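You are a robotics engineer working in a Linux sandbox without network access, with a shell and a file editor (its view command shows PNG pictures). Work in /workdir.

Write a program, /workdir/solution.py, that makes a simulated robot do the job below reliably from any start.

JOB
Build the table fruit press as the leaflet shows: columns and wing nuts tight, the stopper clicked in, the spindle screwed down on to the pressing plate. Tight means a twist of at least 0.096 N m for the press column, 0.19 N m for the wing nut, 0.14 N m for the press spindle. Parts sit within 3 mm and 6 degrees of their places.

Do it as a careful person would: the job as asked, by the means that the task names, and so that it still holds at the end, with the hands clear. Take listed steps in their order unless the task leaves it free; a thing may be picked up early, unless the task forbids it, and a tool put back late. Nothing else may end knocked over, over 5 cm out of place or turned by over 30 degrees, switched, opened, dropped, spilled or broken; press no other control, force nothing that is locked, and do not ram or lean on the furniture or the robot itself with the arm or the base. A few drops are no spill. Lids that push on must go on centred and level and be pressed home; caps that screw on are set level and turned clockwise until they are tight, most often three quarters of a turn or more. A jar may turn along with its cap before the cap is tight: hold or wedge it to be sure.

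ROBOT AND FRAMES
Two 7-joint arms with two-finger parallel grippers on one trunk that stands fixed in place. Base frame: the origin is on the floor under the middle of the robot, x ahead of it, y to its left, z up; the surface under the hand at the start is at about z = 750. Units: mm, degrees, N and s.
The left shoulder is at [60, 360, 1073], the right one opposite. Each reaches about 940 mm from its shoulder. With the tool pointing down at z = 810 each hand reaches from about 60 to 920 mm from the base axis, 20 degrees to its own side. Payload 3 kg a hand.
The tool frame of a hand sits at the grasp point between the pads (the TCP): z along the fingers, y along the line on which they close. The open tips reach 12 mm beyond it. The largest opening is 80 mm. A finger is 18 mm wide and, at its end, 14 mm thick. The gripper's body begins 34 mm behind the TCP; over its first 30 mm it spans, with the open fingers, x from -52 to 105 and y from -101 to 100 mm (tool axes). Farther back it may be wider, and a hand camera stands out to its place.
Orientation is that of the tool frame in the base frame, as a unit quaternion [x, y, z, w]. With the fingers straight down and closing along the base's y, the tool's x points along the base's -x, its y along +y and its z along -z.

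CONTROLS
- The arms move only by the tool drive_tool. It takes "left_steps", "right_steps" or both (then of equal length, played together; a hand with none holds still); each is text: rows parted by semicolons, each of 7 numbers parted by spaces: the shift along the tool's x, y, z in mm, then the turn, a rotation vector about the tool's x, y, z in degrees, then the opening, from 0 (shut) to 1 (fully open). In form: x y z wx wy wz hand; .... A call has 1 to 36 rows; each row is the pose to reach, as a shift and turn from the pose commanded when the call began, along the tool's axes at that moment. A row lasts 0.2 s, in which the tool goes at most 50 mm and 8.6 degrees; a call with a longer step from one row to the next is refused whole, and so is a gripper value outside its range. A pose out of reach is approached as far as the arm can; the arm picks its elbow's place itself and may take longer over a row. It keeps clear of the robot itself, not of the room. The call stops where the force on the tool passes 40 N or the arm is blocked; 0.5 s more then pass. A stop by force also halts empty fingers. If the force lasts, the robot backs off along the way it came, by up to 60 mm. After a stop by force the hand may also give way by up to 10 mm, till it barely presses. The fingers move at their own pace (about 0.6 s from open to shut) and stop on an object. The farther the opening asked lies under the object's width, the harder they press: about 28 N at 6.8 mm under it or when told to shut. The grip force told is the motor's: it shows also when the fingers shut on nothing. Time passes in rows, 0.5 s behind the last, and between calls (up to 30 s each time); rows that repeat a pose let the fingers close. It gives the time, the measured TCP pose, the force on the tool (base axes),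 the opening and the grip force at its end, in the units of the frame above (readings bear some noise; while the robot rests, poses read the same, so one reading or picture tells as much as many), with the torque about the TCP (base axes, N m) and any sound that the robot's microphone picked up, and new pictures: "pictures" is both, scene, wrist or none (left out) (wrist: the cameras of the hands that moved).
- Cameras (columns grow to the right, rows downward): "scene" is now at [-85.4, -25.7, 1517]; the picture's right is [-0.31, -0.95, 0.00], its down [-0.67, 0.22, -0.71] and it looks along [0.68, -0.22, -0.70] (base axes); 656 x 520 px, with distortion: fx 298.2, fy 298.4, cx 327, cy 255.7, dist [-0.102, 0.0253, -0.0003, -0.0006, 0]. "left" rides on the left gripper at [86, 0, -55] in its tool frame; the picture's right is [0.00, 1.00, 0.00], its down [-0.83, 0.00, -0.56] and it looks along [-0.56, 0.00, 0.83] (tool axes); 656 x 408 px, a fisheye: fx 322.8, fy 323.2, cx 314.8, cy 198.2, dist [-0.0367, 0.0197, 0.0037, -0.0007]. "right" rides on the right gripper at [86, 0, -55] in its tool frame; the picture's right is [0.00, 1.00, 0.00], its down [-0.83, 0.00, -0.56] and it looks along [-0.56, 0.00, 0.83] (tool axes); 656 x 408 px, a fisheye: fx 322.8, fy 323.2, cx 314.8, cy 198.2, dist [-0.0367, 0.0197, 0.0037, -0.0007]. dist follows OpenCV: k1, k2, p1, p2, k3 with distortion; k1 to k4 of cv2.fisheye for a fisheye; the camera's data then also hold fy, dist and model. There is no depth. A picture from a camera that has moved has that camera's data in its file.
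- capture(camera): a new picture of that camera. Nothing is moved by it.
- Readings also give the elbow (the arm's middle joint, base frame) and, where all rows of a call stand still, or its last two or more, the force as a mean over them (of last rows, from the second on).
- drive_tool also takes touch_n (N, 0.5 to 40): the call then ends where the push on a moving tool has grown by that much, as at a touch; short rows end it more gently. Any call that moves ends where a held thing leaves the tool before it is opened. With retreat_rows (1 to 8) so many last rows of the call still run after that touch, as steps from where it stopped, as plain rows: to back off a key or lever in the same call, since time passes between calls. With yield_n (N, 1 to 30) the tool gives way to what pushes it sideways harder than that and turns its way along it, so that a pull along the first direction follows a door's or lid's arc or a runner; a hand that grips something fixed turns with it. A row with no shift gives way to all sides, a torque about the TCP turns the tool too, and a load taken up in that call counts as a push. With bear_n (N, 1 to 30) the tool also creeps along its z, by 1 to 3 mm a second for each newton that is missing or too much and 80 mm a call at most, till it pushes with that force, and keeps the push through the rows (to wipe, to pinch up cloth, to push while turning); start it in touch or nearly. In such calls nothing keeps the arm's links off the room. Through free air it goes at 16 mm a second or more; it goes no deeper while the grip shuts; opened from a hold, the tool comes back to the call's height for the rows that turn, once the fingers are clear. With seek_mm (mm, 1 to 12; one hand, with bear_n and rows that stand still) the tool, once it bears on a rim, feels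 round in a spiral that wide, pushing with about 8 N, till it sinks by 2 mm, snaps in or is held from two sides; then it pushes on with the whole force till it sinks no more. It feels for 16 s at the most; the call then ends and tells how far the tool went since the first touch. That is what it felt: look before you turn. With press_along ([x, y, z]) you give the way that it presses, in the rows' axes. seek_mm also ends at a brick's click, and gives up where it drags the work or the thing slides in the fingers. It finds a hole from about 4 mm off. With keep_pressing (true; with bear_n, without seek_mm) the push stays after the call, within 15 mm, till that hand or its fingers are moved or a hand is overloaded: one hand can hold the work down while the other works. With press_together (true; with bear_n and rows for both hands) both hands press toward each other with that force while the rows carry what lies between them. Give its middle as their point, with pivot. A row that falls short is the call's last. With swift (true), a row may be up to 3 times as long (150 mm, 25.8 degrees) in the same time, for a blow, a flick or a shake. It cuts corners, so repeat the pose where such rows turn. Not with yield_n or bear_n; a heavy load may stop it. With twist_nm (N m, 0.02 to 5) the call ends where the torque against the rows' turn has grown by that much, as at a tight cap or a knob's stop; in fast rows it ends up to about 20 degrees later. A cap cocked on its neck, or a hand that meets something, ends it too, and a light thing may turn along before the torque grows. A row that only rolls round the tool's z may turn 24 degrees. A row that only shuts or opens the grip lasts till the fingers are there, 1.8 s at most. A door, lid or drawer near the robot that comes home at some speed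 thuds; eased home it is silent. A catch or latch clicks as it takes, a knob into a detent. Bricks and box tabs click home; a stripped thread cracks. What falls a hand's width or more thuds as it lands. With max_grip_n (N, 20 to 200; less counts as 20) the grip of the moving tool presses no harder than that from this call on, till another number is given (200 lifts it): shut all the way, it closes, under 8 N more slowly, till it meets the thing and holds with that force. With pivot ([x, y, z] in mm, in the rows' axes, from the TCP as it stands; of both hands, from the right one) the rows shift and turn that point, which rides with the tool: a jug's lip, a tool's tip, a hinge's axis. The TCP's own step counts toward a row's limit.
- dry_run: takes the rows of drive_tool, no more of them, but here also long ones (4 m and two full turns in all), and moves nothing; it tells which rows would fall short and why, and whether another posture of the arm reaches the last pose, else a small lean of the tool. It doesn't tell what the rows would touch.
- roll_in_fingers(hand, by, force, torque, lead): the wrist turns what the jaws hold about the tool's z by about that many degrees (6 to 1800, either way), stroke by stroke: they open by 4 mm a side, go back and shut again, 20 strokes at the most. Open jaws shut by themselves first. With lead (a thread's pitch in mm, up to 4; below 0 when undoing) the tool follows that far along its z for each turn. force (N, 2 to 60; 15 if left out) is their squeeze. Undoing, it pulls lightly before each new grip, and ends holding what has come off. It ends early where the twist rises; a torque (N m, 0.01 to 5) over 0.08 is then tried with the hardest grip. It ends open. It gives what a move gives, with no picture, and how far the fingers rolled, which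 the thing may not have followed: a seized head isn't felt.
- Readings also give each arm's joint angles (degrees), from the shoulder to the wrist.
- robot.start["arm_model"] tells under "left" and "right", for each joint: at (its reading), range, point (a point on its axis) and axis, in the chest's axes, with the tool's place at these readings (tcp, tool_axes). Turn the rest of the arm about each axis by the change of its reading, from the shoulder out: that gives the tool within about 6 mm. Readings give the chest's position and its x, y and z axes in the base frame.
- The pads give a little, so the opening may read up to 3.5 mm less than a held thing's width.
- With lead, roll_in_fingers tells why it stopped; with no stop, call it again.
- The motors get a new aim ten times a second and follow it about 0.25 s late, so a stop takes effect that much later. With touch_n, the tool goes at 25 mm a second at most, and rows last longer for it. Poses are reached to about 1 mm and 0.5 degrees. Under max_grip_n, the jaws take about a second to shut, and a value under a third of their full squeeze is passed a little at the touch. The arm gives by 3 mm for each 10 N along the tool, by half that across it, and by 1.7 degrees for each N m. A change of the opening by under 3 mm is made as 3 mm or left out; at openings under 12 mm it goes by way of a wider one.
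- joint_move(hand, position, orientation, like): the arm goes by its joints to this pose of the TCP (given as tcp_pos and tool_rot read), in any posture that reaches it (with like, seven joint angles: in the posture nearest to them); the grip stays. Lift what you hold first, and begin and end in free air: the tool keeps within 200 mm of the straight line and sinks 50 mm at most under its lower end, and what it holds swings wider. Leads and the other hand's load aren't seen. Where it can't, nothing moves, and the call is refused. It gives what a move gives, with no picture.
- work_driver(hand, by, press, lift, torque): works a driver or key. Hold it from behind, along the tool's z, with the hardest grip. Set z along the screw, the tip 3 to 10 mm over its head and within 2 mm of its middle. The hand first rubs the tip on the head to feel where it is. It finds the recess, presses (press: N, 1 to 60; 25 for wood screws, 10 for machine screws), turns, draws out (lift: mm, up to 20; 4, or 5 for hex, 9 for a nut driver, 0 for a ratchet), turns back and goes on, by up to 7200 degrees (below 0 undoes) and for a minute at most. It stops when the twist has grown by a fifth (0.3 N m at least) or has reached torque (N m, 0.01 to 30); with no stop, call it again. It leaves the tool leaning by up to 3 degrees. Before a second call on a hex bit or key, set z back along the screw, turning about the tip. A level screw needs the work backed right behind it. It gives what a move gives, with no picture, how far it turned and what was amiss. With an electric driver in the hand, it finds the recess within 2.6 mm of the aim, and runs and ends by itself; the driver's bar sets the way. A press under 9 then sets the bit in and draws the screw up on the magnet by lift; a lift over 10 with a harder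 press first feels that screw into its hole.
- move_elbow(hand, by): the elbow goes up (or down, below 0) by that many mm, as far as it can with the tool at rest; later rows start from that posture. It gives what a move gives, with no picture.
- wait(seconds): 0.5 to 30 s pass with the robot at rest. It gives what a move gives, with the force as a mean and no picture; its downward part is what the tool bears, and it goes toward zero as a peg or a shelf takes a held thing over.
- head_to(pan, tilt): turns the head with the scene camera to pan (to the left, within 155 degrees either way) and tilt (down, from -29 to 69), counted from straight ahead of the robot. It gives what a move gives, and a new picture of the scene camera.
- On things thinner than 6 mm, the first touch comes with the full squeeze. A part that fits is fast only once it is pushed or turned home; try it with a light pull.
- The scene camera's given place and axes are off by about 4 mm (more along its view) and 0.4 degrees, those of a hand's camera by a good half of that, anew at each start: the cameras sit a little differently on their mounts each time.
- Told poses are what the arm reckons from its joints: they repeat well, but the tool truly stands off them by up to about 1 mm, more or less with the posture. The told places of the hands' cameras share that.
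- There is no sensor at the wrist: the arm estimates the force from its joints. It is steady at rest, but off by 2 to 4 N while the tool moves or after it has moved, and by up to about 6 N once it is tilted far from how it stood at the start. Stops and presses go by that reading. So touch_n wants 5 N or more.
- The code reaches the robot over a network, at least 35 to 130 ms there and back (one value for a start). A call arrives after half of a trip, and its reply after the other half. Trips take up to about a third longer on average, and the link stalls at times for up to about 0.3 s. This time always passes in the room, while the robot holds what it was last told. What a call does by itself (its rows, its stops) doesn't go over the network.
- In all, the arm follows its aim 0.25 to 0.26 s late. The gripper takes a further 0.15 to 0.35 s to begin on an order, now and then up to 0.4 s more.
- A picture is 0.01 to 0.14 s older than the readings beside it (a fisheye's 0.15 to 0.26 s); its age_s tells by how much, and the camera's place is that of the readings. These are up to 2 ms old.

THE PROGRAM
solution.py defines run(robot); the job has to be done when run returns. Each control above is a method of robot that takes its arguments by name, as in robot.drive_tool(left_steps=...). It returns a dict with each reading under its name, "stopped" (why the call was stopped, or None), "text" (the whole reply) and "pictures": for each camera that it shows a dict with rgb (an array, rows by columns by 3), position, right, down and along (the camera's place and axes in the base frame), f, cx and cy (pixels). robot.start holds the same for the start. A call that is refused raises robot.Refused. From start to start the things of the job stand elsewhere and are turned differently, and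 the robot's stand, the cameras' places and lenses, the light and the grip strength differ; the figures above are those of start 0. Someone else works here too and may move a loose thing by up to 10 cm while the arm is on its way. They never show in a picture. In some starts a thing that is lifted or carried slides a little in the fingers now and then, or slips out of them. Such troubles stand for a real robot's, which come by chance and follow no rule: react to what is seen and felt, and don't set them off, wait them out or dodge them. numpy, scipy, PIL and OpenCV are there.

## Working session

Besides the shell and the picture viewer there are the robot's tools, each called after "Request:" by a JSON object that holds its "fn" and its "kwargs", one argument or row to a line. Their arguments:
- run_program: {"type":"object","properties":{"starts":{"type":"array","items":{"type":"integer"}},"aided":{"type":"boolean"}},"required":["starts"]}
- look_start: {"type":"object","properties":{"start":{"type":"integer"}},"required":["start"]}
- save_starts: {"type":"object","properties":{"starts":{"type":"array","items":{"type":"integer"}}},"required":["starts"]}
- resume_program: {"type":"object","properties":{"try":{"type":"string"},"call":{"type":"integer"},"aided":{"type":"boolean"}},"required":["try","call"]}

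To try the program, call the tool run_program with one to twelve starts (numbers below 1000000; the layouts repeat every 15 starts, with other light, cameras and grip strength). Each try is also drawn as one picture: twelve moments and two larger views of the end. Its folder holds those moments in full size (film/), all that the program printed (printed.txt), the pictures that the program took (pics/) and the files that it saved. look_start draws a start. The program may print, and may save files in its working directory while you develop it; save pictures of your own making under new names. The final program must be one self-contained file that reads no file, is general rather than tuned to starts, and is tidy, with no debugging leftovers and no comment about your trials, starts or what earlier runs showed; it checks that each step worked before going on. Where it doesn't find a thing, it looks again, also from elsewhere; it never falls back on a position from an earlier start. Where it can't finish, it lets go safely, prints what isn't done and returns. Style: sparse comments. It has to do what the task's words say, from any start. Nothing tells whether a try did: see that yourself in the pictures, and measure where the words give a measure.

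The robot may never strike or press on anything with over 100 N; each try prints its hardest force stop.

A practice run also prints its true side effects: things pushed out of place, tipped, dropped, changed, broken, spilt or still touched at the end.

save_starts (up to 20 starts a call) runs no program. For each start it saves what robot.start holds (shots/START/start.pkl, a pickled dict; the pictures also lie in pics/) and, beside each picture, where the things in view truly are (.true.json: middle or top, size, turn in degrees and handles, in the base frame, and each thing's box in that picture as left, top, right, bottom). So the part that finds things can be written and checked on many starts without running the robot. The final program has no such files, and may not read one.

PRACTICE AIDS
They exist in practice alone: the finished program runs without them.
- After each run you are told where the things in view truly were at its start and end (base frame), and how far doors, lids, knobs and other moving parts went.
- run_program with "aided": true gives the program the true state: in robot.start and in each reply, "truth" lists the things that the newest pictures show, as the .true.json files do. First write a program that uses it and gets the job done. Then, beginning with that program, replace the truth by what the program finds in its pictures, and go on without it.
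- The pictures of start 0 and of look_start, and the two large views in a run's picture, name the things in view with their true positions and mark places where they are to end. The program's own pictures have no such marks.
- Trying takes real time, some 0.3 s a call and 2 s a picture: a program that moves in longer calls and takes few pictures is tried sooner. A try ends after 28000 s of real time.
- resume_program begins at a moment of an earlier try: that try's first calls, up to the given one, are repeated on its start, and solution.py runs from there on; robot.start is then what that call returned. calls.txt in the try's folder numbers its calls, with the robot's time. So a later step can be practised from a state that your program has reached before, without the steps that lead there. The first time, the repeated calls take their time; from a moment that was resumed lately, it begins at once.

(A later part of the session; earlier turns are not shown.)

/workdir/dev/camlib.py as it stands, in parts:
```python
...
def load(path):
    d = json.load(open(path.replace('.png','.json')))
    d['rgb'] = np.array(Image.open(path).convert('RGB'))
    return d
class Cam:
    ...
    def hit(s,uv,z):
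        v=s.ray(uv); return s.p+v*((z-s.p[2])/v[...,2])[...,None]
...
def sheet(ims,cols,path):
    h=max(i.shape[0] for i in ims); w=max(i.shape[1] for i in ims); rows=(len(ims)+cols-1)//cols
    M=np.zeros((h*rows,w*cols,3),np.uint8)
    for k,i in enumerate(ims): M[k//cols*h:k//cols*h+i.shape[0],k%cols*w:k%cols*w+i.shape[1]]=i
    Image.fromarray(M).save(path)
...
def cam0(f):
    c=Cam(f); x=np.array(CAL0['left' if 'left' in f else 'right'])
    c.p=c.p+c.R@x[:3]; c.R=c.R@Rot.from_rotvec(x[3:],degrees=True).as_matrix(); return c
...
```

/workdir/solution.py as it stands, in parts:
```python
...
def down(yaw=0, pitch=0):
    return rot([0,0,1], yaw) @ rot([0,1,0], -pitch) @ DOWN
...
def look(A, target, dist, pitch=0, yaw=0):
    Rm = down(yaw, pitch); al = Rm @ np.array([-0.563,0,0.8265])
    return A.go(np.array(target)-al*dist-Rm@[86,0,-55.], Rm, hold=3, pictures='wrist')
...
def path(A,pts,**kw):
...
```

```bash
cd /workdir/dev; ls ../runs/010_start15/pics/*.png | xargs -n1 basename | tr '\n' ' '; python -c "
from camlib import *
a=[load('../runs/010_start0/pics/%s_right.png'%n)['rgb'] for n in ('059','061','062','063','064','070')]
sheet(a,2,'../v.png')
"; grep -n "" ../runs/010_start15/calls.txt | sed -n '55,75p'
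```

```text
000_left.png 000_right.png 000_scene.png 033_right.png 042_right.png 043_right.png 044_right.png 045_right.png 048_right.png 051_right.png 053_right.png 060_right.png 061_right.png 062_right.png 068_right.png 070_right.png 074_right.png 075_right.png 076_right.png 078_right.png 079_right.png 094_right.png 097_right.png 103_right.png 104_right.png 109_right.png 110_right.png 111_right.png 112_right.png 113_right.png 117_right.png 118_right.png 119_right.png 120_right.png 122_right.png 123_right.png 128_right.png 129_right.png 131_right.png 153_right.png 55:55 105.1 s drive_tool
56:56 106.8 s drive_tool
57:57 108.8 s drive_tool
58:58 109.9 s drive_tool
59:59 110.9 s drive_tool
60:60 112.0 s drive_tool
61:61 113.4 s drive_tool
62:62 114.5 s drive_tool
63:63 115.5 s drive_tool
64:64 116.6 s drive_tool
65:65 117.6 s drive_tool
66:66 118.7 s drive_tool
67:67 119.7 s drive_tool
68:68 120.8 s drive_tool
69:69 121.8 s drive_tool
70:70 122.8 s drive_tool
71:71 123.9 s drive_tool
72:72 124.9 s drive_tool
73:73 126.4 s drive_tool
74:74 127.5 s drive_tool
75:75 130.5 s drive_tool
```

View /workdir/v.png

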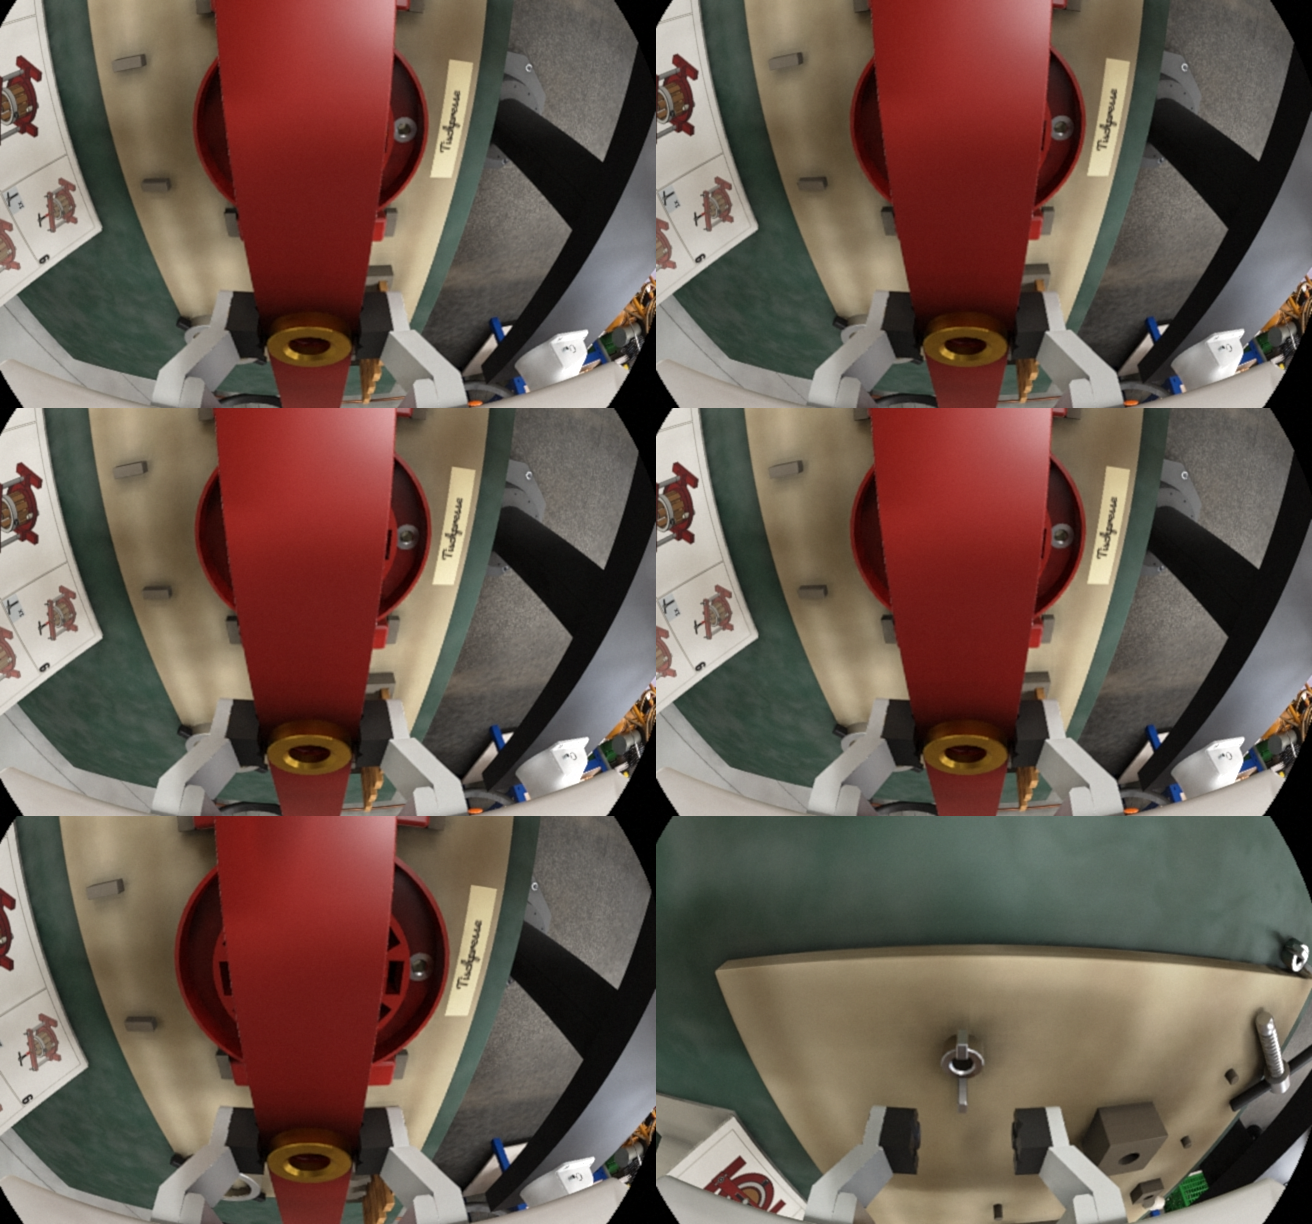

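```bash
cd /workdir/dev; python -c "
from camlib import *
a=[load('../runs/010_start0/pics/%s_right.png'%n)['rgb'] for n in ('073','077','079','087','095','096','101','103')]
sheet(a,2,'../v.png')
a=[load('../runs/010_start15/pics/%s_right.png'%n)['rgb'] for n in ('070','074','079','094','111','113','120','123')]
sheet(a,2,'../v2.png')
"
```

```text
(no output)
```

View /workdir/v.png

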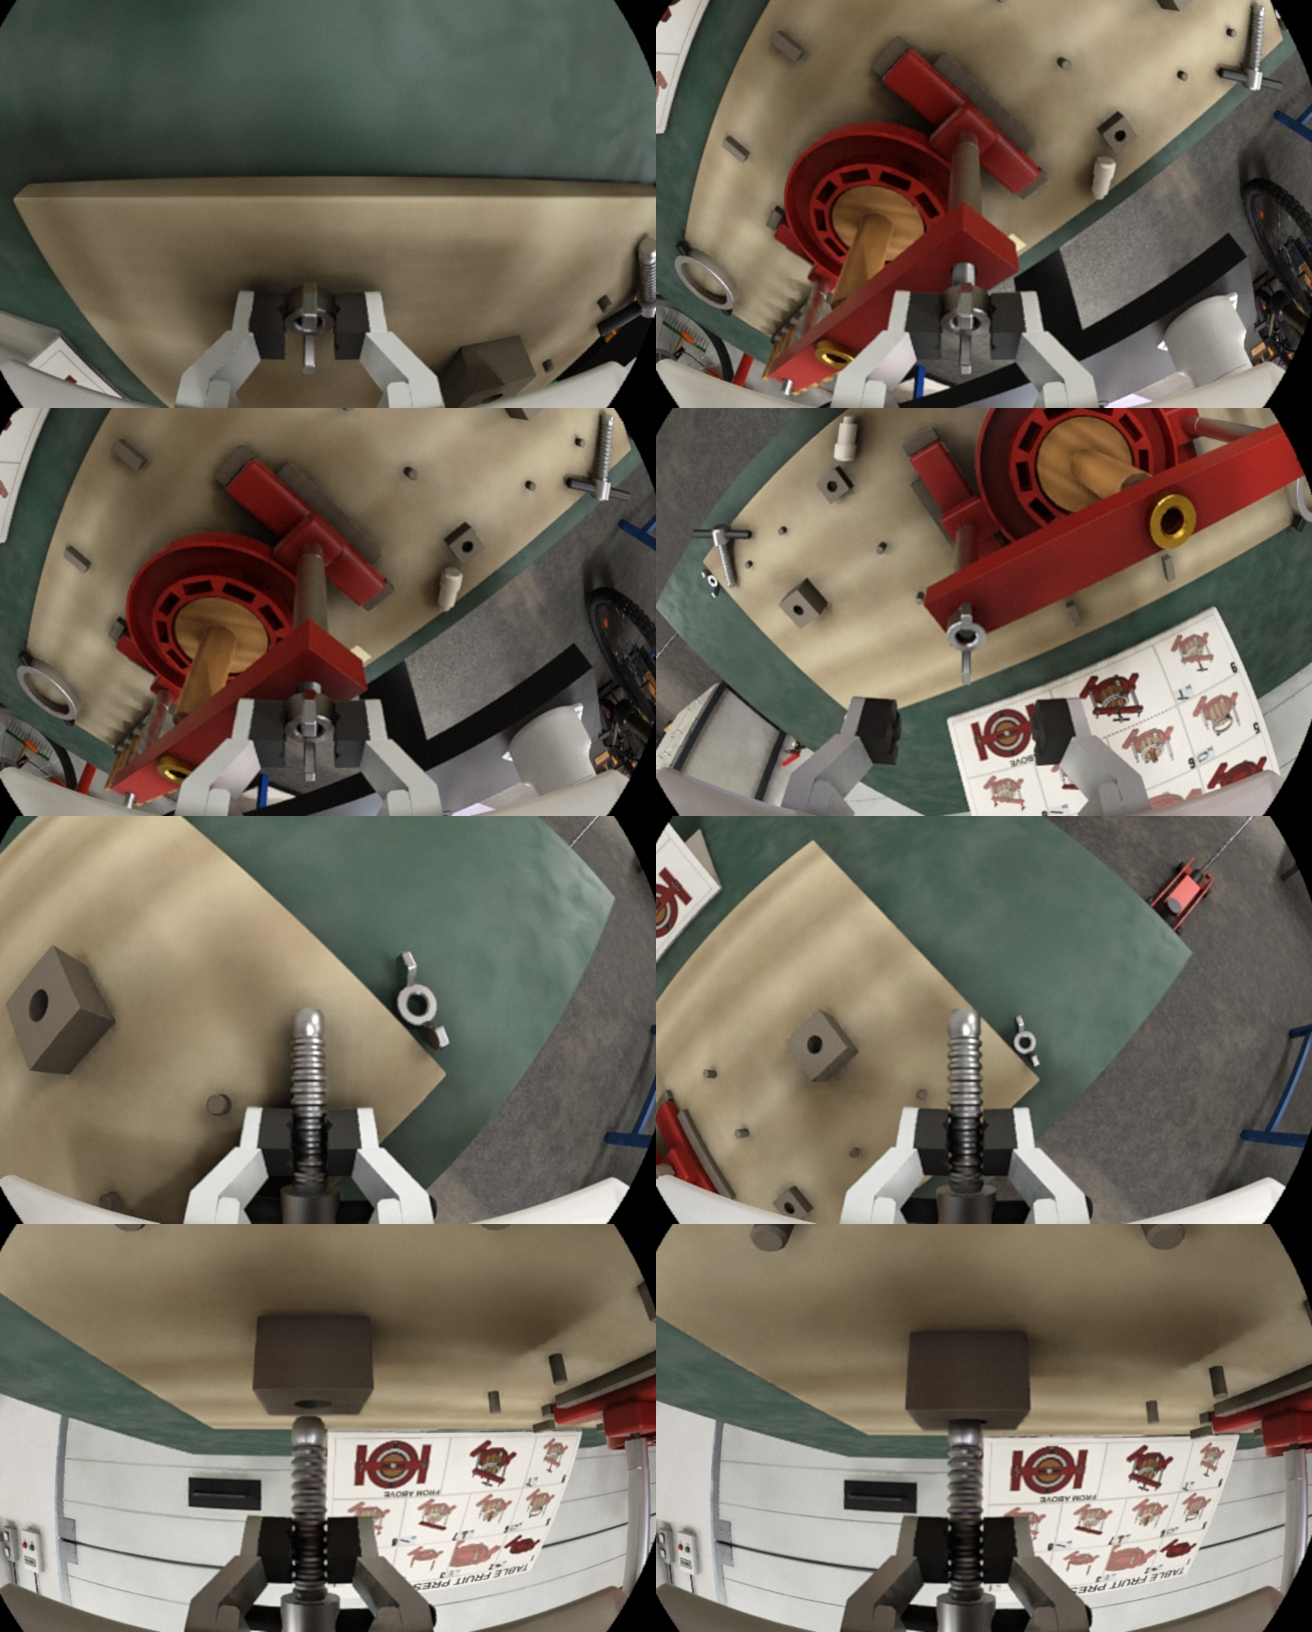

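View /workdir/v2.png

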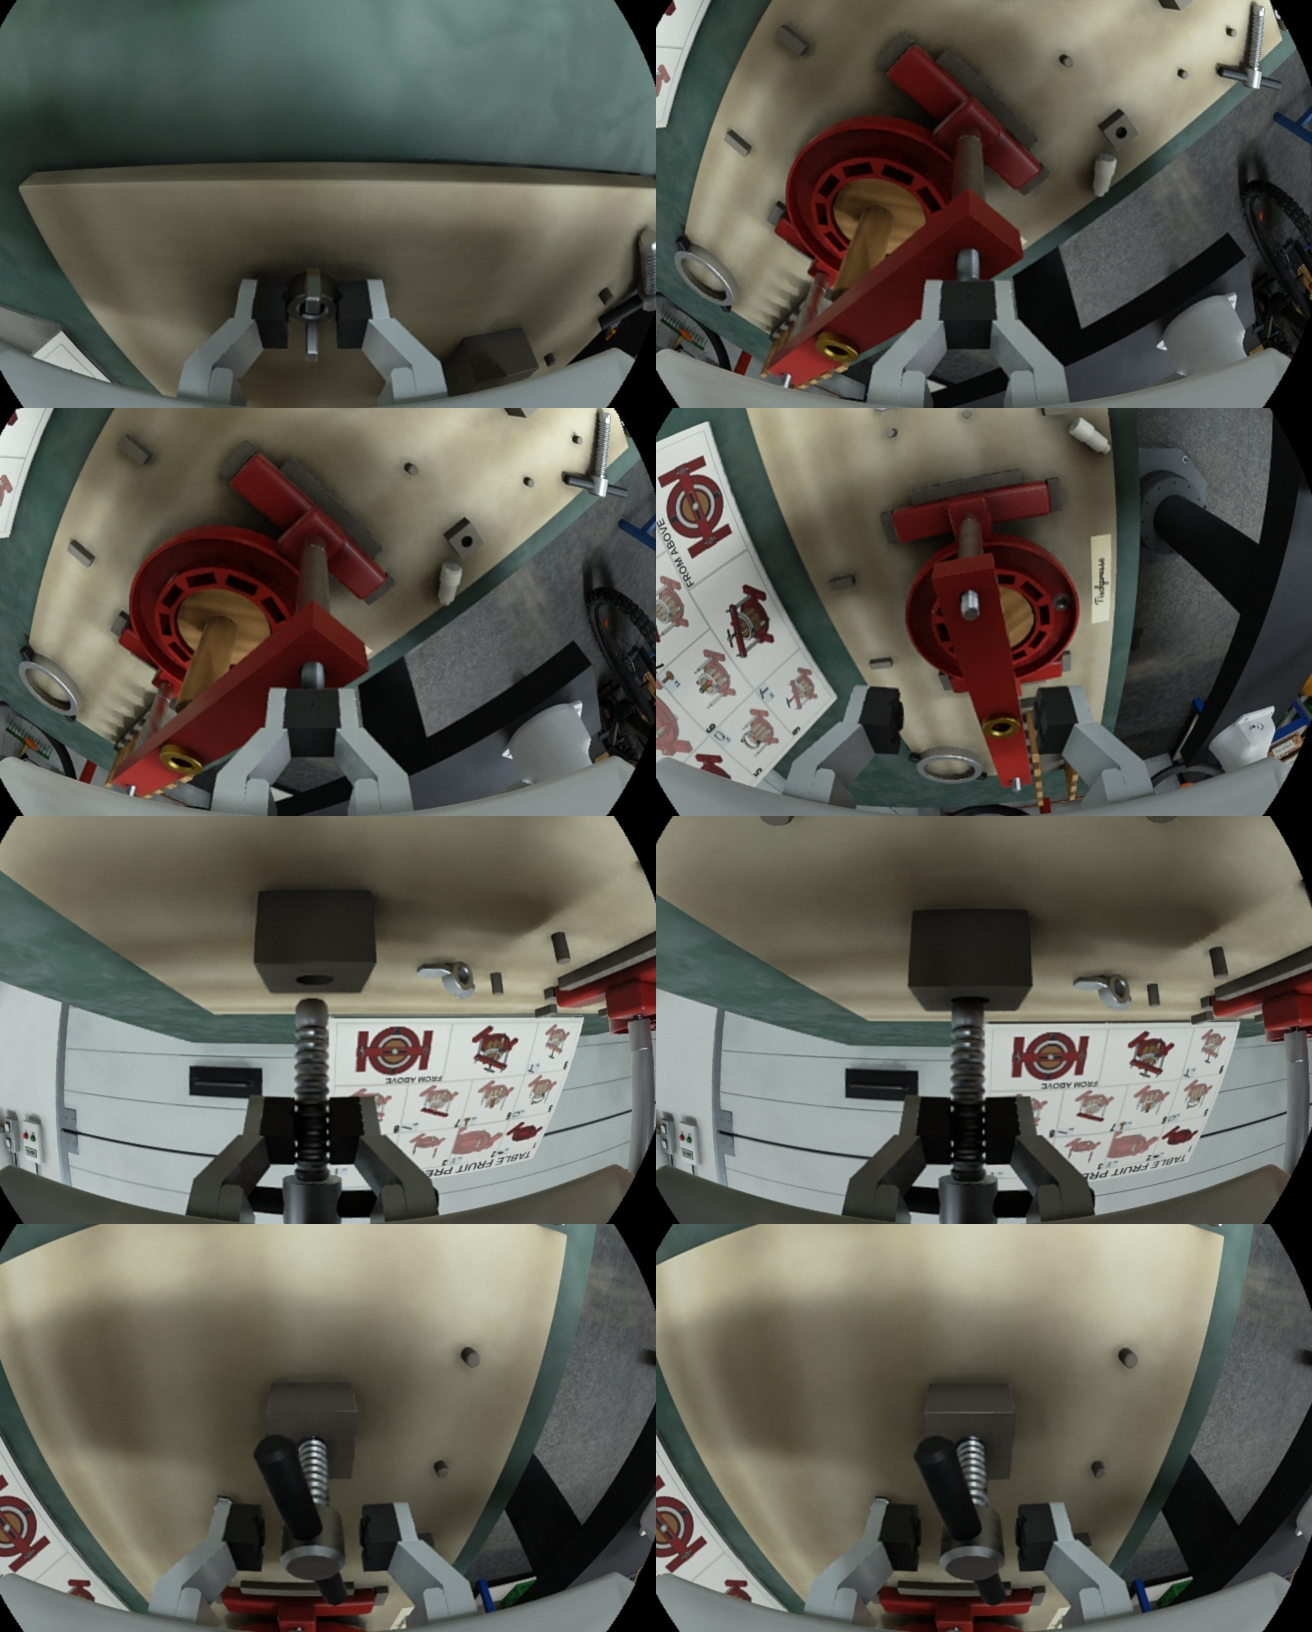

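```bash
cd /workdir/dev; grep -h -i "dry\|reach" ../runs/00[2-8]*/printed.txt | cut -c1-420 | sort | uniq | head -8; grep -h "strokes" ../runs/00[78]*/printed.txt | cut -c1-500; python -c "
from camlib import *
import pickle
a=cam0('../runs/010_start0/pics/095_right.png'); b=cam0('../runs/010_start0/pics/096_right.png')
print(a.hit([417,1003-816],760), b.hit([1025-656,1042-816],760), a.hit([408,963-816],770), a.hit([443,1037-816],770))
s=pickle.load(open('../shots/0/start.pkl','rb'))
m=s['arm_model']
print(m.keys())
for k in ('left','right'): print(m[k])
print([k for k in s.keys()]); print({k:v for k,v in s['pictures']['right'].items() if k!='rgb'})
"
```

```text
{'stopped': None, 'text': 'every row is in reach', 'every row is in reach': '', 'pictures': {}}
roll real 692 t 168.4 [ 629.3 -314.6  895.5] [  0.25  -0.25 -80.92] gap 25.7 0.1 F [0.5 0.8 1. ] T [0.02 0.18 0.23] q7 89.0 ['stops so far: 1, the hardest at 41 N', 'fingers rolled: 980.0', 'strokes: 6']
roll real 1027 t 243.5 [ 629.6 -105.1  895.6] [  0.62  -0.12 -80.02] gap 25.7 0.1 F [0.7 0.5 0.2] T [-0.02  0.26  0.04] q7 102.2 ['stops so far: 1, the hardest at 41 N', 'fingers rolled: 980.0', 'strokes: 6']
[ 519.04133601 -631.55875165  760.        ] [ 518.41930694 -632.66945028  760.        ] [ 532.3682278  -636.01400251  770.        ] [ 503.80195041 -625.6996957   770.        ]
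dict_keys(['left', 'right'])
{'at': [15.2, 0.19, 5.64, 113.93, -0.02, 65.87, 20.85], 'range': [[-164.0, 164.0], [-99.0, 99.0], [-164.0, 164.0], [6.0, 174.0], [-164.0, 164.0], [-33.0, 179.0], [-209.0, 119.0]], 'point': [[60.0, 360.0, 0.0], [60.0, 360.0, 0.0], [61.0, 359.7, 316.0], [138.1, 330.4, 315.7], [497.2, 193.6, 234.1], [497.2, 193.6, 234.1], [579.4, 162.3, 127.1]], 'axis': [[0.0, 0.0, -1.0], [0.2622, 0.965, 0.0], [-0.0033, 0.0009, -1.0], [0.3559, 0.9345, -0.0003], [-0.8529, 0.3249, 0.4086], [0.356, 0.9345, -0.0001], [-0.0001, 0.0001, 1.0]], 'slides': [False, False, False, False, False, False, False], 'tcp': [579.4, 162.2, 27.1], 'tool_axes': [[-1.0, 0.0001, -0.0001], [0.0001, 1.0, -0.0001], [0.0001, -0.0001, -1.0]]}
{'at': [1.76, -10.25, 0.13, 134.43, 0.01, 55.73, 1.81], 'range': [[-164.0, 164.0], [-99.0, 99.0], [-164.0, 164.0], [6.0, 174.0], [-164.0, 164.0], [-33.0, 179.0], [-209.0, 119.0]], 'point': [[60.0, -360.0, 0.0], [60.0, -360.0, 0.0], [3.8, -361.7, 311.0], [84.9, -359.1, 325.6], [448.8, -347.2, 178.1], [448.8, -347.2, 178.1], [536.9, -344.3, 71.3]], 'axis': [[0.0, 0.0, 1.0], [-0.0306, 0.9995, 0.0], [-0.1778, -0.0055, 0.984], [-0.0328, 0.9995, -0.0004], [0.8268, 0.0269, -0.5618], [-0.0327, 0.9995, -0.0002], [0.0015, -0.0002, -1.0]], 'slides': [False, False, False, False, False, False, False], 'tcp': [537.0, -344.3, -28.7], 'tool_axes': [[-1.0, -0.0012, -0.0015], [-0.0012, 1.0, -0.0002], [0.0015, -0.0002, -1.0]]}
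['stopped', 'text', 'time', 'left_tcp_pos', 'left_tool_rot', 'left_ft_force', 'left_ft_torque', 'left_finger_gap', 'left_gripper_force', 'left_joint angles', 'left_elbow', 'right_tcp_pos', 'right_tool_rot', 'right_ft_force', 'right_ft_torque', 'right_finger_gap', 'right_gripper_force', 'right_joint angles', 'right_elbow', 'chest position', 'chest axes', 'head pan, tilt', 'pictures', 'arm_model']
{'position': array([ 450.8, -344.6, 1098.8]), 'right': array([-1.9e-03,  1.0e+00, -9.0e-04]), 'down': array([0.826 , 0.0021, 0.5636]), 'along': array([ 5.636e-01,  4.000e-04, -8.260e-01]), 'f': 322.8, 'cx': 314.8, 'cy': 198.2, 'fy': 323.2, 'dist': array([-0.0367,  0.0197,  0.0037, -0.0007]), 'model': 'fisheye', 'age_s': 0.243}
```

```bash
mkdir -p /workdir/src; cd /workdir
cat > src/10_motion.py <<'E'
"""Builds the table fruit press in the order of its leaflet."""
import cv2
import numpy as np
from scipy.ndimage import gaussian_filter1d, map_coordinates
from scipy.optimize import least_squares
from scipy.spatial.transform import Rotation

X, Y, Z = np.eye(3)
DOWN = np.diag([-1.0, 1.0, -1.0])
norm = np.linalg.norm


class Trouble(Exception):
    """A step went wrong and may be tried again after a new look."""


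class Dropped(Trouble):
    """The part left the fingers."""


# ---------------------------------------------------------------- geometry

def turn(axis, degrees):
    return Rotation.from_rotvec(np.multiply(axis, degrees), degrees=True).as_matrix()


def rotvec(matrix):
    return Rotation.from_matrix(matrix).as_rotvec(degrees=True)


def frame(at=(0, 0, 0), rot=np.eye(3)):
    pose = np.eye(4)
    pose[:3, :3], pose[:3, 3] = rot, at
    return pose


def inverse(pose):
    return frame(-pose[:3, :3].T @ pose[:3, 3], pose[:3, :3].T)


def carry(pose, points):
    return np.asarray(points, float) @ pose[:3, :3].T + pose[:3, 3]


def moved(pose, shift):
    return frame(pose[:3, 3] + shift, pose[:3, :3])


def at_height(pose, z):
    return moved(pose, (z - pose[2, 3]) * Z)


def heading(degrees):
    return turn(Z, degrees)[:, 0]


def bearing(vector):
    return np.degrees(np.arctan2(vector[1], vector[0]))


def wrap(degrees, period=360):
    return (degrees + period / 2) % period - period / 2


def between(a, b):
    """The shortest rotation from direction a to direction b, as a rotation vector."""
    axis = np.cross(a, b)
    return axis * np.degrees(np.arctan2(norm(axis), np.dot(a, b))) / max(norm(axis), 1e-12)


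def upright(at, yaw):
    return frame(at, turn(Z, yaw) @ DOWN)


# ---------------------------------------------------------------- arms

class Arm:
    """One arm. Rows count from the commanded pose, so that pose is tracked as `aim`."""

    def __init__(self, robot, side):
        self.robot, self.side = robot, side
        model = robot.start['arm_model'][side]
        self.shoulder = np.add(model['point'][0], robot.start['chest position'])
        self.sense = np.sign(model['axis'][6][2])
        self.roll_range = sorted(self.sense * np.array(model['range'][6]))
        self.read(robot.start)
        self.aim, self.opening = self.pose, self.gap

    def read(self, reply):
        side = self.side
        self.reply = reply
        self.pose = frame(reply[side + '_tcp_pos'], Rotation.from_quat(reply[side + '_tool_rot']).as_matrix())
        self.gap = reply[side + '_finger_gap']
        self.force = np.array(reply[side + '_ft_force'])
        self.stopped = reply['stopped'] or ''
        return reply

    def azimuth(self, at):
        return bearing(at - self.shoulder)

    def split(self, pose):
        """Place, lean and yaw of a pose, the yaw wound as the wrist has to wind it."""
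        lean = between(-Z, pose[:3, 2])
        yaw = bearing(-(turn(lean, 1).T @ pose[:3, 0]))
        middle = self.azimuth(pose[:3, 3]) + np.mean(self.roll_range)
        return np.r_[pose[:3, 3], lean, middle + wrap(yaw - middle)]

    @staticmethod
    def join(state):
        return frame(state[:3], turn(state[3:6], 1) @ turn(Z, state[6]) @ DOWN)

    def steps(self, start, goals, step, degrees):
        poses, old = [], self.split(start)
        for goal in goals:
            new = self.split(goal)
            change = new - old
            count = max(1, int(np.ceil(max(norm(change[:3]) / step, norm(change[3:]) / degrees) - 1e-6)))
            poses += [self.join(old + change * k / count) for k in range(1, count + 1)]
            old = new
        return poses

    def rows(self, poses, openings):
        back = inverse(self.aim)
        lines = [[*(back @ pose)[:3, 3], *rotvec((back @ pose)[:3, :3]), np.clip(opening / 80, 0, 1)]
                 for pose, opening in zip(poses, openings)]
        return {self.side + '_steps': ';'.join(' '.join('%.3f' % v for v in line) for line in lines)}

    def drive(self, poses, openings, **options):
        """Plays one call; tells whether its last row was reached."""
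        self.read(self.robot.drive_tool(**self.rows(poses, openings), **options))
        self.opening = openings[-1]
        miss = inverse(poses[-1]) @ self.pose
        if 'on the row' in self.stopped and 'touch_n' in options:
            start, way = self.aim[:3, 3], poses[-1][:3, 3] - self.aim[:3, 3]
            self.aim = moved(self.aim, way * np.dot(self.pose[:3, 3] - start, way) / max(way @ way, 1e-9))
            if norm(self.aim[:3, 3] - self.pose[:3, 3]) > 3:
                self.aim = self.pose
        elif self.stopped or norm(miss[:3, 3]) > 4 or norm(rotvec(miss[:3, :3])) > 4:
            self.aim = self.pose
        else:
            self.aim = poses[-1]
            return True
        if 'left the tool' in self.stopped:
            raise Dropped('it left the fingers')
        return False

    def move(self, *goals, opening=None, step=70, degrees=19, rest=1, **options):
        """Moves through the goals; tells whether the last one was reached."""
        poses = self.steps(self.aim, goals, step, degrees)
        poses += poses[-1:] * rest
        opening = self.opening if opening is None else opening
        if step > 48 or degrees > 8.4:
            options['swift'] = True
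        pictures = options.pop('pictures', 'none')
        for first in range(0, len(poses), 36):
            part = poses[first:first + 36]
            last = first + 36 >= len(poses)
            if not self.drive(part, [opening] * len(part), pictures=pictures if last else 'none', **options):
                return False
        return True

    def shift(self, by, **options):
        return self.move(moved(self.aim, by), **{'step': 40, 'degrees': 8, **options})

    def feel(self, by, newtons=6, step=4, **options):
        """A guarded straight move; tells whether it touched."""
        return not self.shift(by, step=step, rest=0, touch_n=newtons, **options)

    def settle(self, goal, point=(0, 0, 0), within=0.35):
        """Takes out the tracking error of a point that rides with the tool."""
        for _ in range(3):
            miss = carry(goal, point) - carry(self.pose, point)
            if norm(miss[:2]) < within:
                break
            self.shift(0.8 * miss, rest=0)

    def fingers(self, opening, **options):
        self.drive([self.aim] * 2, [opening] * 2, **options)

    def bear(self, newtons, rows=4, **options):
        along = list(self.aim[:3, :3].T @ -Z)
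        still = self.rows([self.aim] * rows, [self.opening] * rows)
        self.read(self.robot.drive_tool(**still, bear_n=newtons, press_along=along, **options))
        self.aim = self.pose if self.stopped else at_height(self.aim, self.pose[2, 3] - 0.3 * newtons)
        if 'left the tool' in self.stopped:
            raise Dropped('it left the fingers')

    def roll(self, degrees, sink=0, opening=None, wait=0, rate=23.5, **options):
        """Turns about the tool's own axis, clockwise from above when it points down."""
        count = int(np.ceil(abs(degrees) / rate))
        poses = [self.aim @ frame(Z * sink * k / count, turn(Z, degrees * k / count)) for k in range(1, count + 1)]
        poses = [self.aim] * wait + poses
        if sink and rate > 8.4:
            options['swift'] = True
        return self.drive(poses, [self.opening if opening is None else opening] * len(poses), **options)

    def tighten(self, degrees, torque, lead):
        self.read(self.robot.roll_in_fingers(hand=self.side, by=degrees, force=20, torque=torque, lead=lead))
        self.aim, self.opening = self.pose, self.gap
        return 'twist' in self.stopped
E
cat > dev/expC_body.py <<'E'

np.set_printoptions(suppress=True,precision=2,linewidth=200)
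import time
T0=time.time()
def show(A,tag):
    std=('time','left_','right_','chest','head pan','left joints','right joints','stops so')
    ex=[l[:150] for l in A.reply['text'].split('\n') if not l.startswith(std)]
    s=A.split(A.pose)
    print(tag,int(time.time()-T0),A.reply['time'],s[:3],'yaw %.1f'%s[6],'gap',A.gap,A.reply[A.side+'_gripper_force'],'F',A.force,'Tz',A.reply[A.side+'_ft_torque'][2],ex)
def truth(A,*names):
    for t in A.reply.get('truth',[]):
        if any(n in t['name'] for n in names): print('   ',t['name'],t['centre'],t['yaw'],t['tilt'],t['foot_top_z'])
C=np.array([630,-210,0.])
def hop(R,goal,z,**kw):
    return R.move(at_height(R.aim,max(z,R.aim[2,3])),at_height(goal,max(z,goal[2,3])),goal,**kw)
def column(R,col,st,V):
    hop(R,upright([*col,875],100),960,opening=36); R.move(upright([*col,859],100),step=20,degrees=8)
    R.fingers(0,pictures='wrist',max_grip_n=200)
    top=R.azimuth(np.array([*st,0]))+195
    g=upright([*st,914],top); hop(R,g,925); R.settle(g,[0,0,60]); R.feel(-24*Z,pictures='wrist'); show(R,'col touch')
    if R.pose[2,3]>904: R.bear(8,seek_mm=3); show(R,'seek')
    n=3 if V%2 else 5
    for k in range(n):
        R.roll(300,opening=0,wait=3*(k>0),**({'max_grip_n':20} if V%4==0 else {})); show(R,'tw')
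        R.fingers(25); R.roll(-300); R.shift(-Z*(1 if k<3 else 0),rest=0) if k<3 else 0
    R.fingers(25,max_grip_n=200)
    R.tighten(500,.2,1.25); show(R,'tight')
    if V==3:
        for tq in (.4,.7): R.tighten(40,tq,1.25); show(R,'hard')
def slats(R,V):
    slots=[(x,y) for y in (-22,24,70,116,162) for x in (552,608)]
    for k,(sx,sy) in enumerate(slots):
      try:
        th=[0,36,-36,72,-72,108,-108,144,-144,180][k]
        yaw={0:90,36:-54,-36:54,72:-18,-72:18,108:18,-108:-18,144:54,-144:-54,180:90}[th]
        yaw={36:126,-36:54,144:54,-144:126}.get(th,yaw)
        hop(R,upright([sx,sy,848],90),975,opening=22); R.settle(upright([sx,sy,848],90),within=.5)
        R.fingers(0,pictures='wrist'); show(R,'slat grip')
        g=upright(C+50*heading(th)+890*Z,yaw)
        hop(R,g,975); R.settle(g,[0,0,82]); R.robot.capture(camera='right')
        R.feel(-26*Z); show(R,'touch')
        if R.pose[2,3]>873: R.bear(8,seek_mm=3); show(R,'seek')
        R.fingers(18)
      except Dropped: show(R,'DROP'); R.robot.capture(camera='right'); R.fingers(22)
    R.shift(90*Z,pictures='wrist'); truth(R,'slat')
def plate(R,V):
    hop(R,upright([792,-420,848],45),990,opening=48); R.fingers(0,pictures='wrist')
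    g=upright(C+966*Z,45); hop(R,g,1030); R.settle(g,[0,0,86]); R.robot.capture(camera='right')
    R.feel(-100*Z,step=5,pictures='wrist'); show(R,'plate'); R.fingers(40)
def bar(R,V):
    g=upright([780,-210,789],90); hop(R,g,1000,opening=48); R.settle(g); R.fingers(0,pictures='wrist')
    g=upright(C+947*Z,90); hop(R,g,965); R.settle(g); R.robot.capture(camera='right'); R.feel(-42*Z,pictures='wrist'); show(R,'bar'); truth(R,'bar','column')
    if R.pose[2,3]>920: R.bear(8,seek_mm=3); show(R,'seek')
    R.fingers(44)
def nut(R,V):
    g=upright([706,-578,775.5],90); hop(R,g,990,opening=32); R.settle(g); R.fingers(0,pictures='wrist'); show(R,'nut')
    g=upright(C+[0,-105,944],135); hop(R,g,960); R.settle(g); R.robot.capture(camera='right'); R.feel(-22*Z,step=3,pictures='wrist'); show(R,'nut touch')
    if R.pose[2,3]>936: R.bear(8,seek_mm=3); show(R,'seek')
    R.aim=upright([*R.aim[:2,3],R.aim[2,3]],135)@np.eye(4) if 0 else R.aim
    for k in range(14):
        ok=R.roll(180,opening=0,wait=3*(k>0),twist_nm=.35 if V%2 else .5,rate=15 if k>4 else 23); show(R,'tw')
        if not ok: break
        R.fingers(45); R.roll(-180); R.shift(-.62*Z,rest=0,**({'pictures':'wrist'} if k%2 else {}))
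    R.robot.wait(seconds=.5); R.robot.capture(camera='right')
    for k in range(3 if V<2 else 10): R.roll(5,rate=2.5,wait=0); show(R,'slow')
    R.robot.capture(camera='right'); R.fingers(45); R.shift(40*Z,pictures='wrist')
def spindle(R,V):
    s=heading(-42); p=np.array([491.8,-548.4,777.5])+s*24; g=frame(p,turn(Z,138)@turn(Y,47)@DOWN)
    hop(R,g@frame(-50*Z),1000,opening=24); R.move(g,step=20,degrees=8); R.settle(g); R.fingers(0,pictures='wrist'); show(R,'spindle')
    g=frame([607,-515.7,840],turn(Y,-45)@DOWN); hop(R,g,900); R.settle(g,[30,0,30]); R.feel(-32*Z,pictures='wrist'); show(R,'holder')
    if R.pose[2,3]>828: R.bear(8,seek_mm=4); show(R,'seek')
    R.fingers(30); R.move(R.aim@frame(-50*Z),pictures='wrist')
    g=upright([615,-515.7,838],90); hop(R,g,900,opening=32); R.settle(g); R.fingers(0,pictures='wrist'); show(R,'regrip')
    g=upright(C+996*Z,140); hop(R,g,1010); R.settle(g,[0,0,75]); R.robot.capture(camera='right'); R.feel(-30*Z,pictures='wrist'); show(R,'sp touch')
    if R.pose[2,3]>982: R.bear(8,seek_mm=3); show(R,'seek')
    for k in range(12):
        ok=R.roll(180,sink=2 if k<6 else 1,opening=0,wait=3*(k>0),twist_nm=.35 if V%2 else .5,rate=15 if k>3 else 23); show(R,'tw')
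        if not ok: break
        R.fingers(32); a=R.aim; b=a@frame(rot=turn(Z,-180))
        R.move(moved(a,20*Z),moved(a,22*Z),moved(b,22*Z),b,degrees=23,pictures='wrist')
    for k in range(3 if V<2 else 10): R.roll(5,rate=2.5); show(R,'slow')
    R.fingers(32); R.shift(40*Z,pictures='wrist')
def run(robot):
    L,R=Arm(robot,'left'),Arm(robot,'right')
    V=int(robot.start['pictures']['scene']['f']*10)%4; print('V',V)
    L.move(upright([450,450,1100],0))
    for g in (upright([950,-200,800],0),upright([630,-210,900],-130),frame([880,-160,790],turn(Z,90)@DOWN)):
        ps=R.steps(R.aim,[g],300,80); print(robot.dry_run(**R.rows(ps,[80]*len(ps))))
    for f,a in ((column,([615,-400],[630,-315])),(column,([680,-400],[630,-105])),(slats,()),(plate,()),(bar,()),(nut,()),(spindle,())):
        try: f(R,*a,V)
        except Dropped: show(R,'DROP'); robot.capture(camera='right'); R.fingers(40)
        except robot.Refused as e: print('REFUSED',e); R.fingers(40)
    print('\n'*60)
E
cat src/10_motion.py dev/expC_body.py > solution.py; python -c "import ast;ast.parse(open('solution.py').read())"
python - <<'E'
import pickle,sys
sys.path.insert(0,'/workdir')
import solution as S, numpy as np
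st=pickle.load(open('/workdir/shots/0/start.pkl','rb'))
from scipy.spatial.transform import Rotation
class Fake:
    start=st
    class Refused(Exception): pass
    def __init__(s): s.P={k:S.frame(st[k+'_tcp_pos'],Rotation.from_quat(st[k+'_tool_rot']).as_matrix()) for k in('left','right')}; s.t=0; s.n=0
    def rep(s):
        r=dict(st); r['time']=round(s.t,1); r['text']=''
        for k,p in s.P.items(): r[k+'_tcp_pos']=p[:3,3]; r[k+'_tool_rot']=Rotation.from_matrix(p[:3,:3]).as_quat()
        return r
    def drive_tool(s,**kw):
        for k in s.P:
            if k+'_steps' in kw:
                rows=np.array([[float(v) for v in r.split()] for r in kw[k+'_steps'].split(';')]); assert len(rows)<=36
                prev=np.eye(4)
                for r in rows:
                    T=S.frame(r[:3],S.turn(r[3:6],1)); d=S.inverse(prev)@T; prev=T; w=S.rotvec(d[:3,:3]); m=3 if kw.get('swift') else 1
                    roll=np.linalg.norm(d[:3,3])<1e-2 and np.linalg.norm(w[:2])<1e-2
                    assert np.linalg.norm(d[:3,3])<=50*m and np.linalg.norm(w)<=max(8.6*m,24*roll),(d,w,kw)
                s.P[k]=s.P[k]@prev; s.t+=.6+.2*len(rows)
        return s.rep()
    def dry_run(s,**kw): return ''
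    def capture(s,**kw): pass
    def wait(s,**kw): pass
    def roll_in_fingers(s,**kw): return s.rep()
import io,contextlib
f=Fake(); b=io.StringIO()
with contextlib.redirect_stdout(b): S.run(f)
print(f.t); print(b.getvalue()[:600])
E
```

```text
462.40000000000043
V 2



col touch 0 10.6 [ 630. -315.  890.] yaw 199.5 gap 79.9 0.1 F [0. 0. 0.] Tz 0.0 ['']
tw 0 13.8 [ 630. -315.  890.] yaw -100.5 gap 79.9 0.1 F [0. 0. 0.] Tz 0.0 ['']
tw 0 22.6 [ 630. -315.  889.] yaw -100.5 gap 79.9 0.1 F [0. 0. 0.] Tz 0.0 ['']
tw 0 31.4 [ 630. -315.  888.] yaw -100.5 gap 79.9 0.1 F [0. 0. 0.] Tz 0.0 ['']
tw 0 40.2 [ 630. -315.  887.] yaw -100.5 gap 79.9 0.1 F [0. 0. 0.] Tz 0.0 ['']
tw 0 48.2 [ 630. -315.  887.] yaw -100.5 gap 79.9 0.1 F [0. 0. 0.] Tz 0.0 ['']
tight 0 53.4 [ 630. -315.  887.] yaw 199.5 gap 79.9 0.1 F [0. 0. 0.] Tz 0.0 ['']
col touch 0 62.6 [ 630. -105.  8
```

```bash
cd /workdir; python - <<'E'
s=open('src/10_motion.py').read()
old=s[s.index("        back = inverse(self.aim)\n"):s.index("    def drive(")]
new='''        lines, spin = [], np.zeros(3)
        for pose, opening in zip(poses, openings):
            step = inverse(self.aim) @ pose
            short = rotvec(step[:3, :3])
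            spin = min(short, short * (1 - 360 / max(norm(short), 1e-9)), key=lambda v: norm(v - spin))
            lines.append(' '.join('%.3f' % v for v in (*step[:3, 3], *spin, np.clip(opening / 80, 0, 1))))
        return {self.side + '_steps': ';'.join(lines)}

'''
open('src/10_motion.py','w').write(s.replace(old,new))
E
cat src/10_motion.py dev/expC_body.py > solution.py; python -c "
import solution as S,pickle
class F: start=pickle.load(open('shots/0/start.pkl','rb'))
A=S.Arm(F,'right'); print(A.rows([A.aim@S.frame(rot=S.turn(S.Z,a)) for a in (0,0,100,170,200,300)],[0]*6))"
```

```text
{'right_steps': '0.000 0.000 0.000 0.000 0.000 0.000 0.000;0.000 0.000 0.000 0.000 0.000 0.000 0.000;0.000 0.000 0.000 0.000 0.000 100.000 0.000;0.000 0.000 0.000 0.000 0.000 170.000 0.000;0.000 0.000 0.000 0.000 -0.000 200.000 0.000;0.000 0.000 0.000 0.000 -0.000 300.000 0.000'}
```

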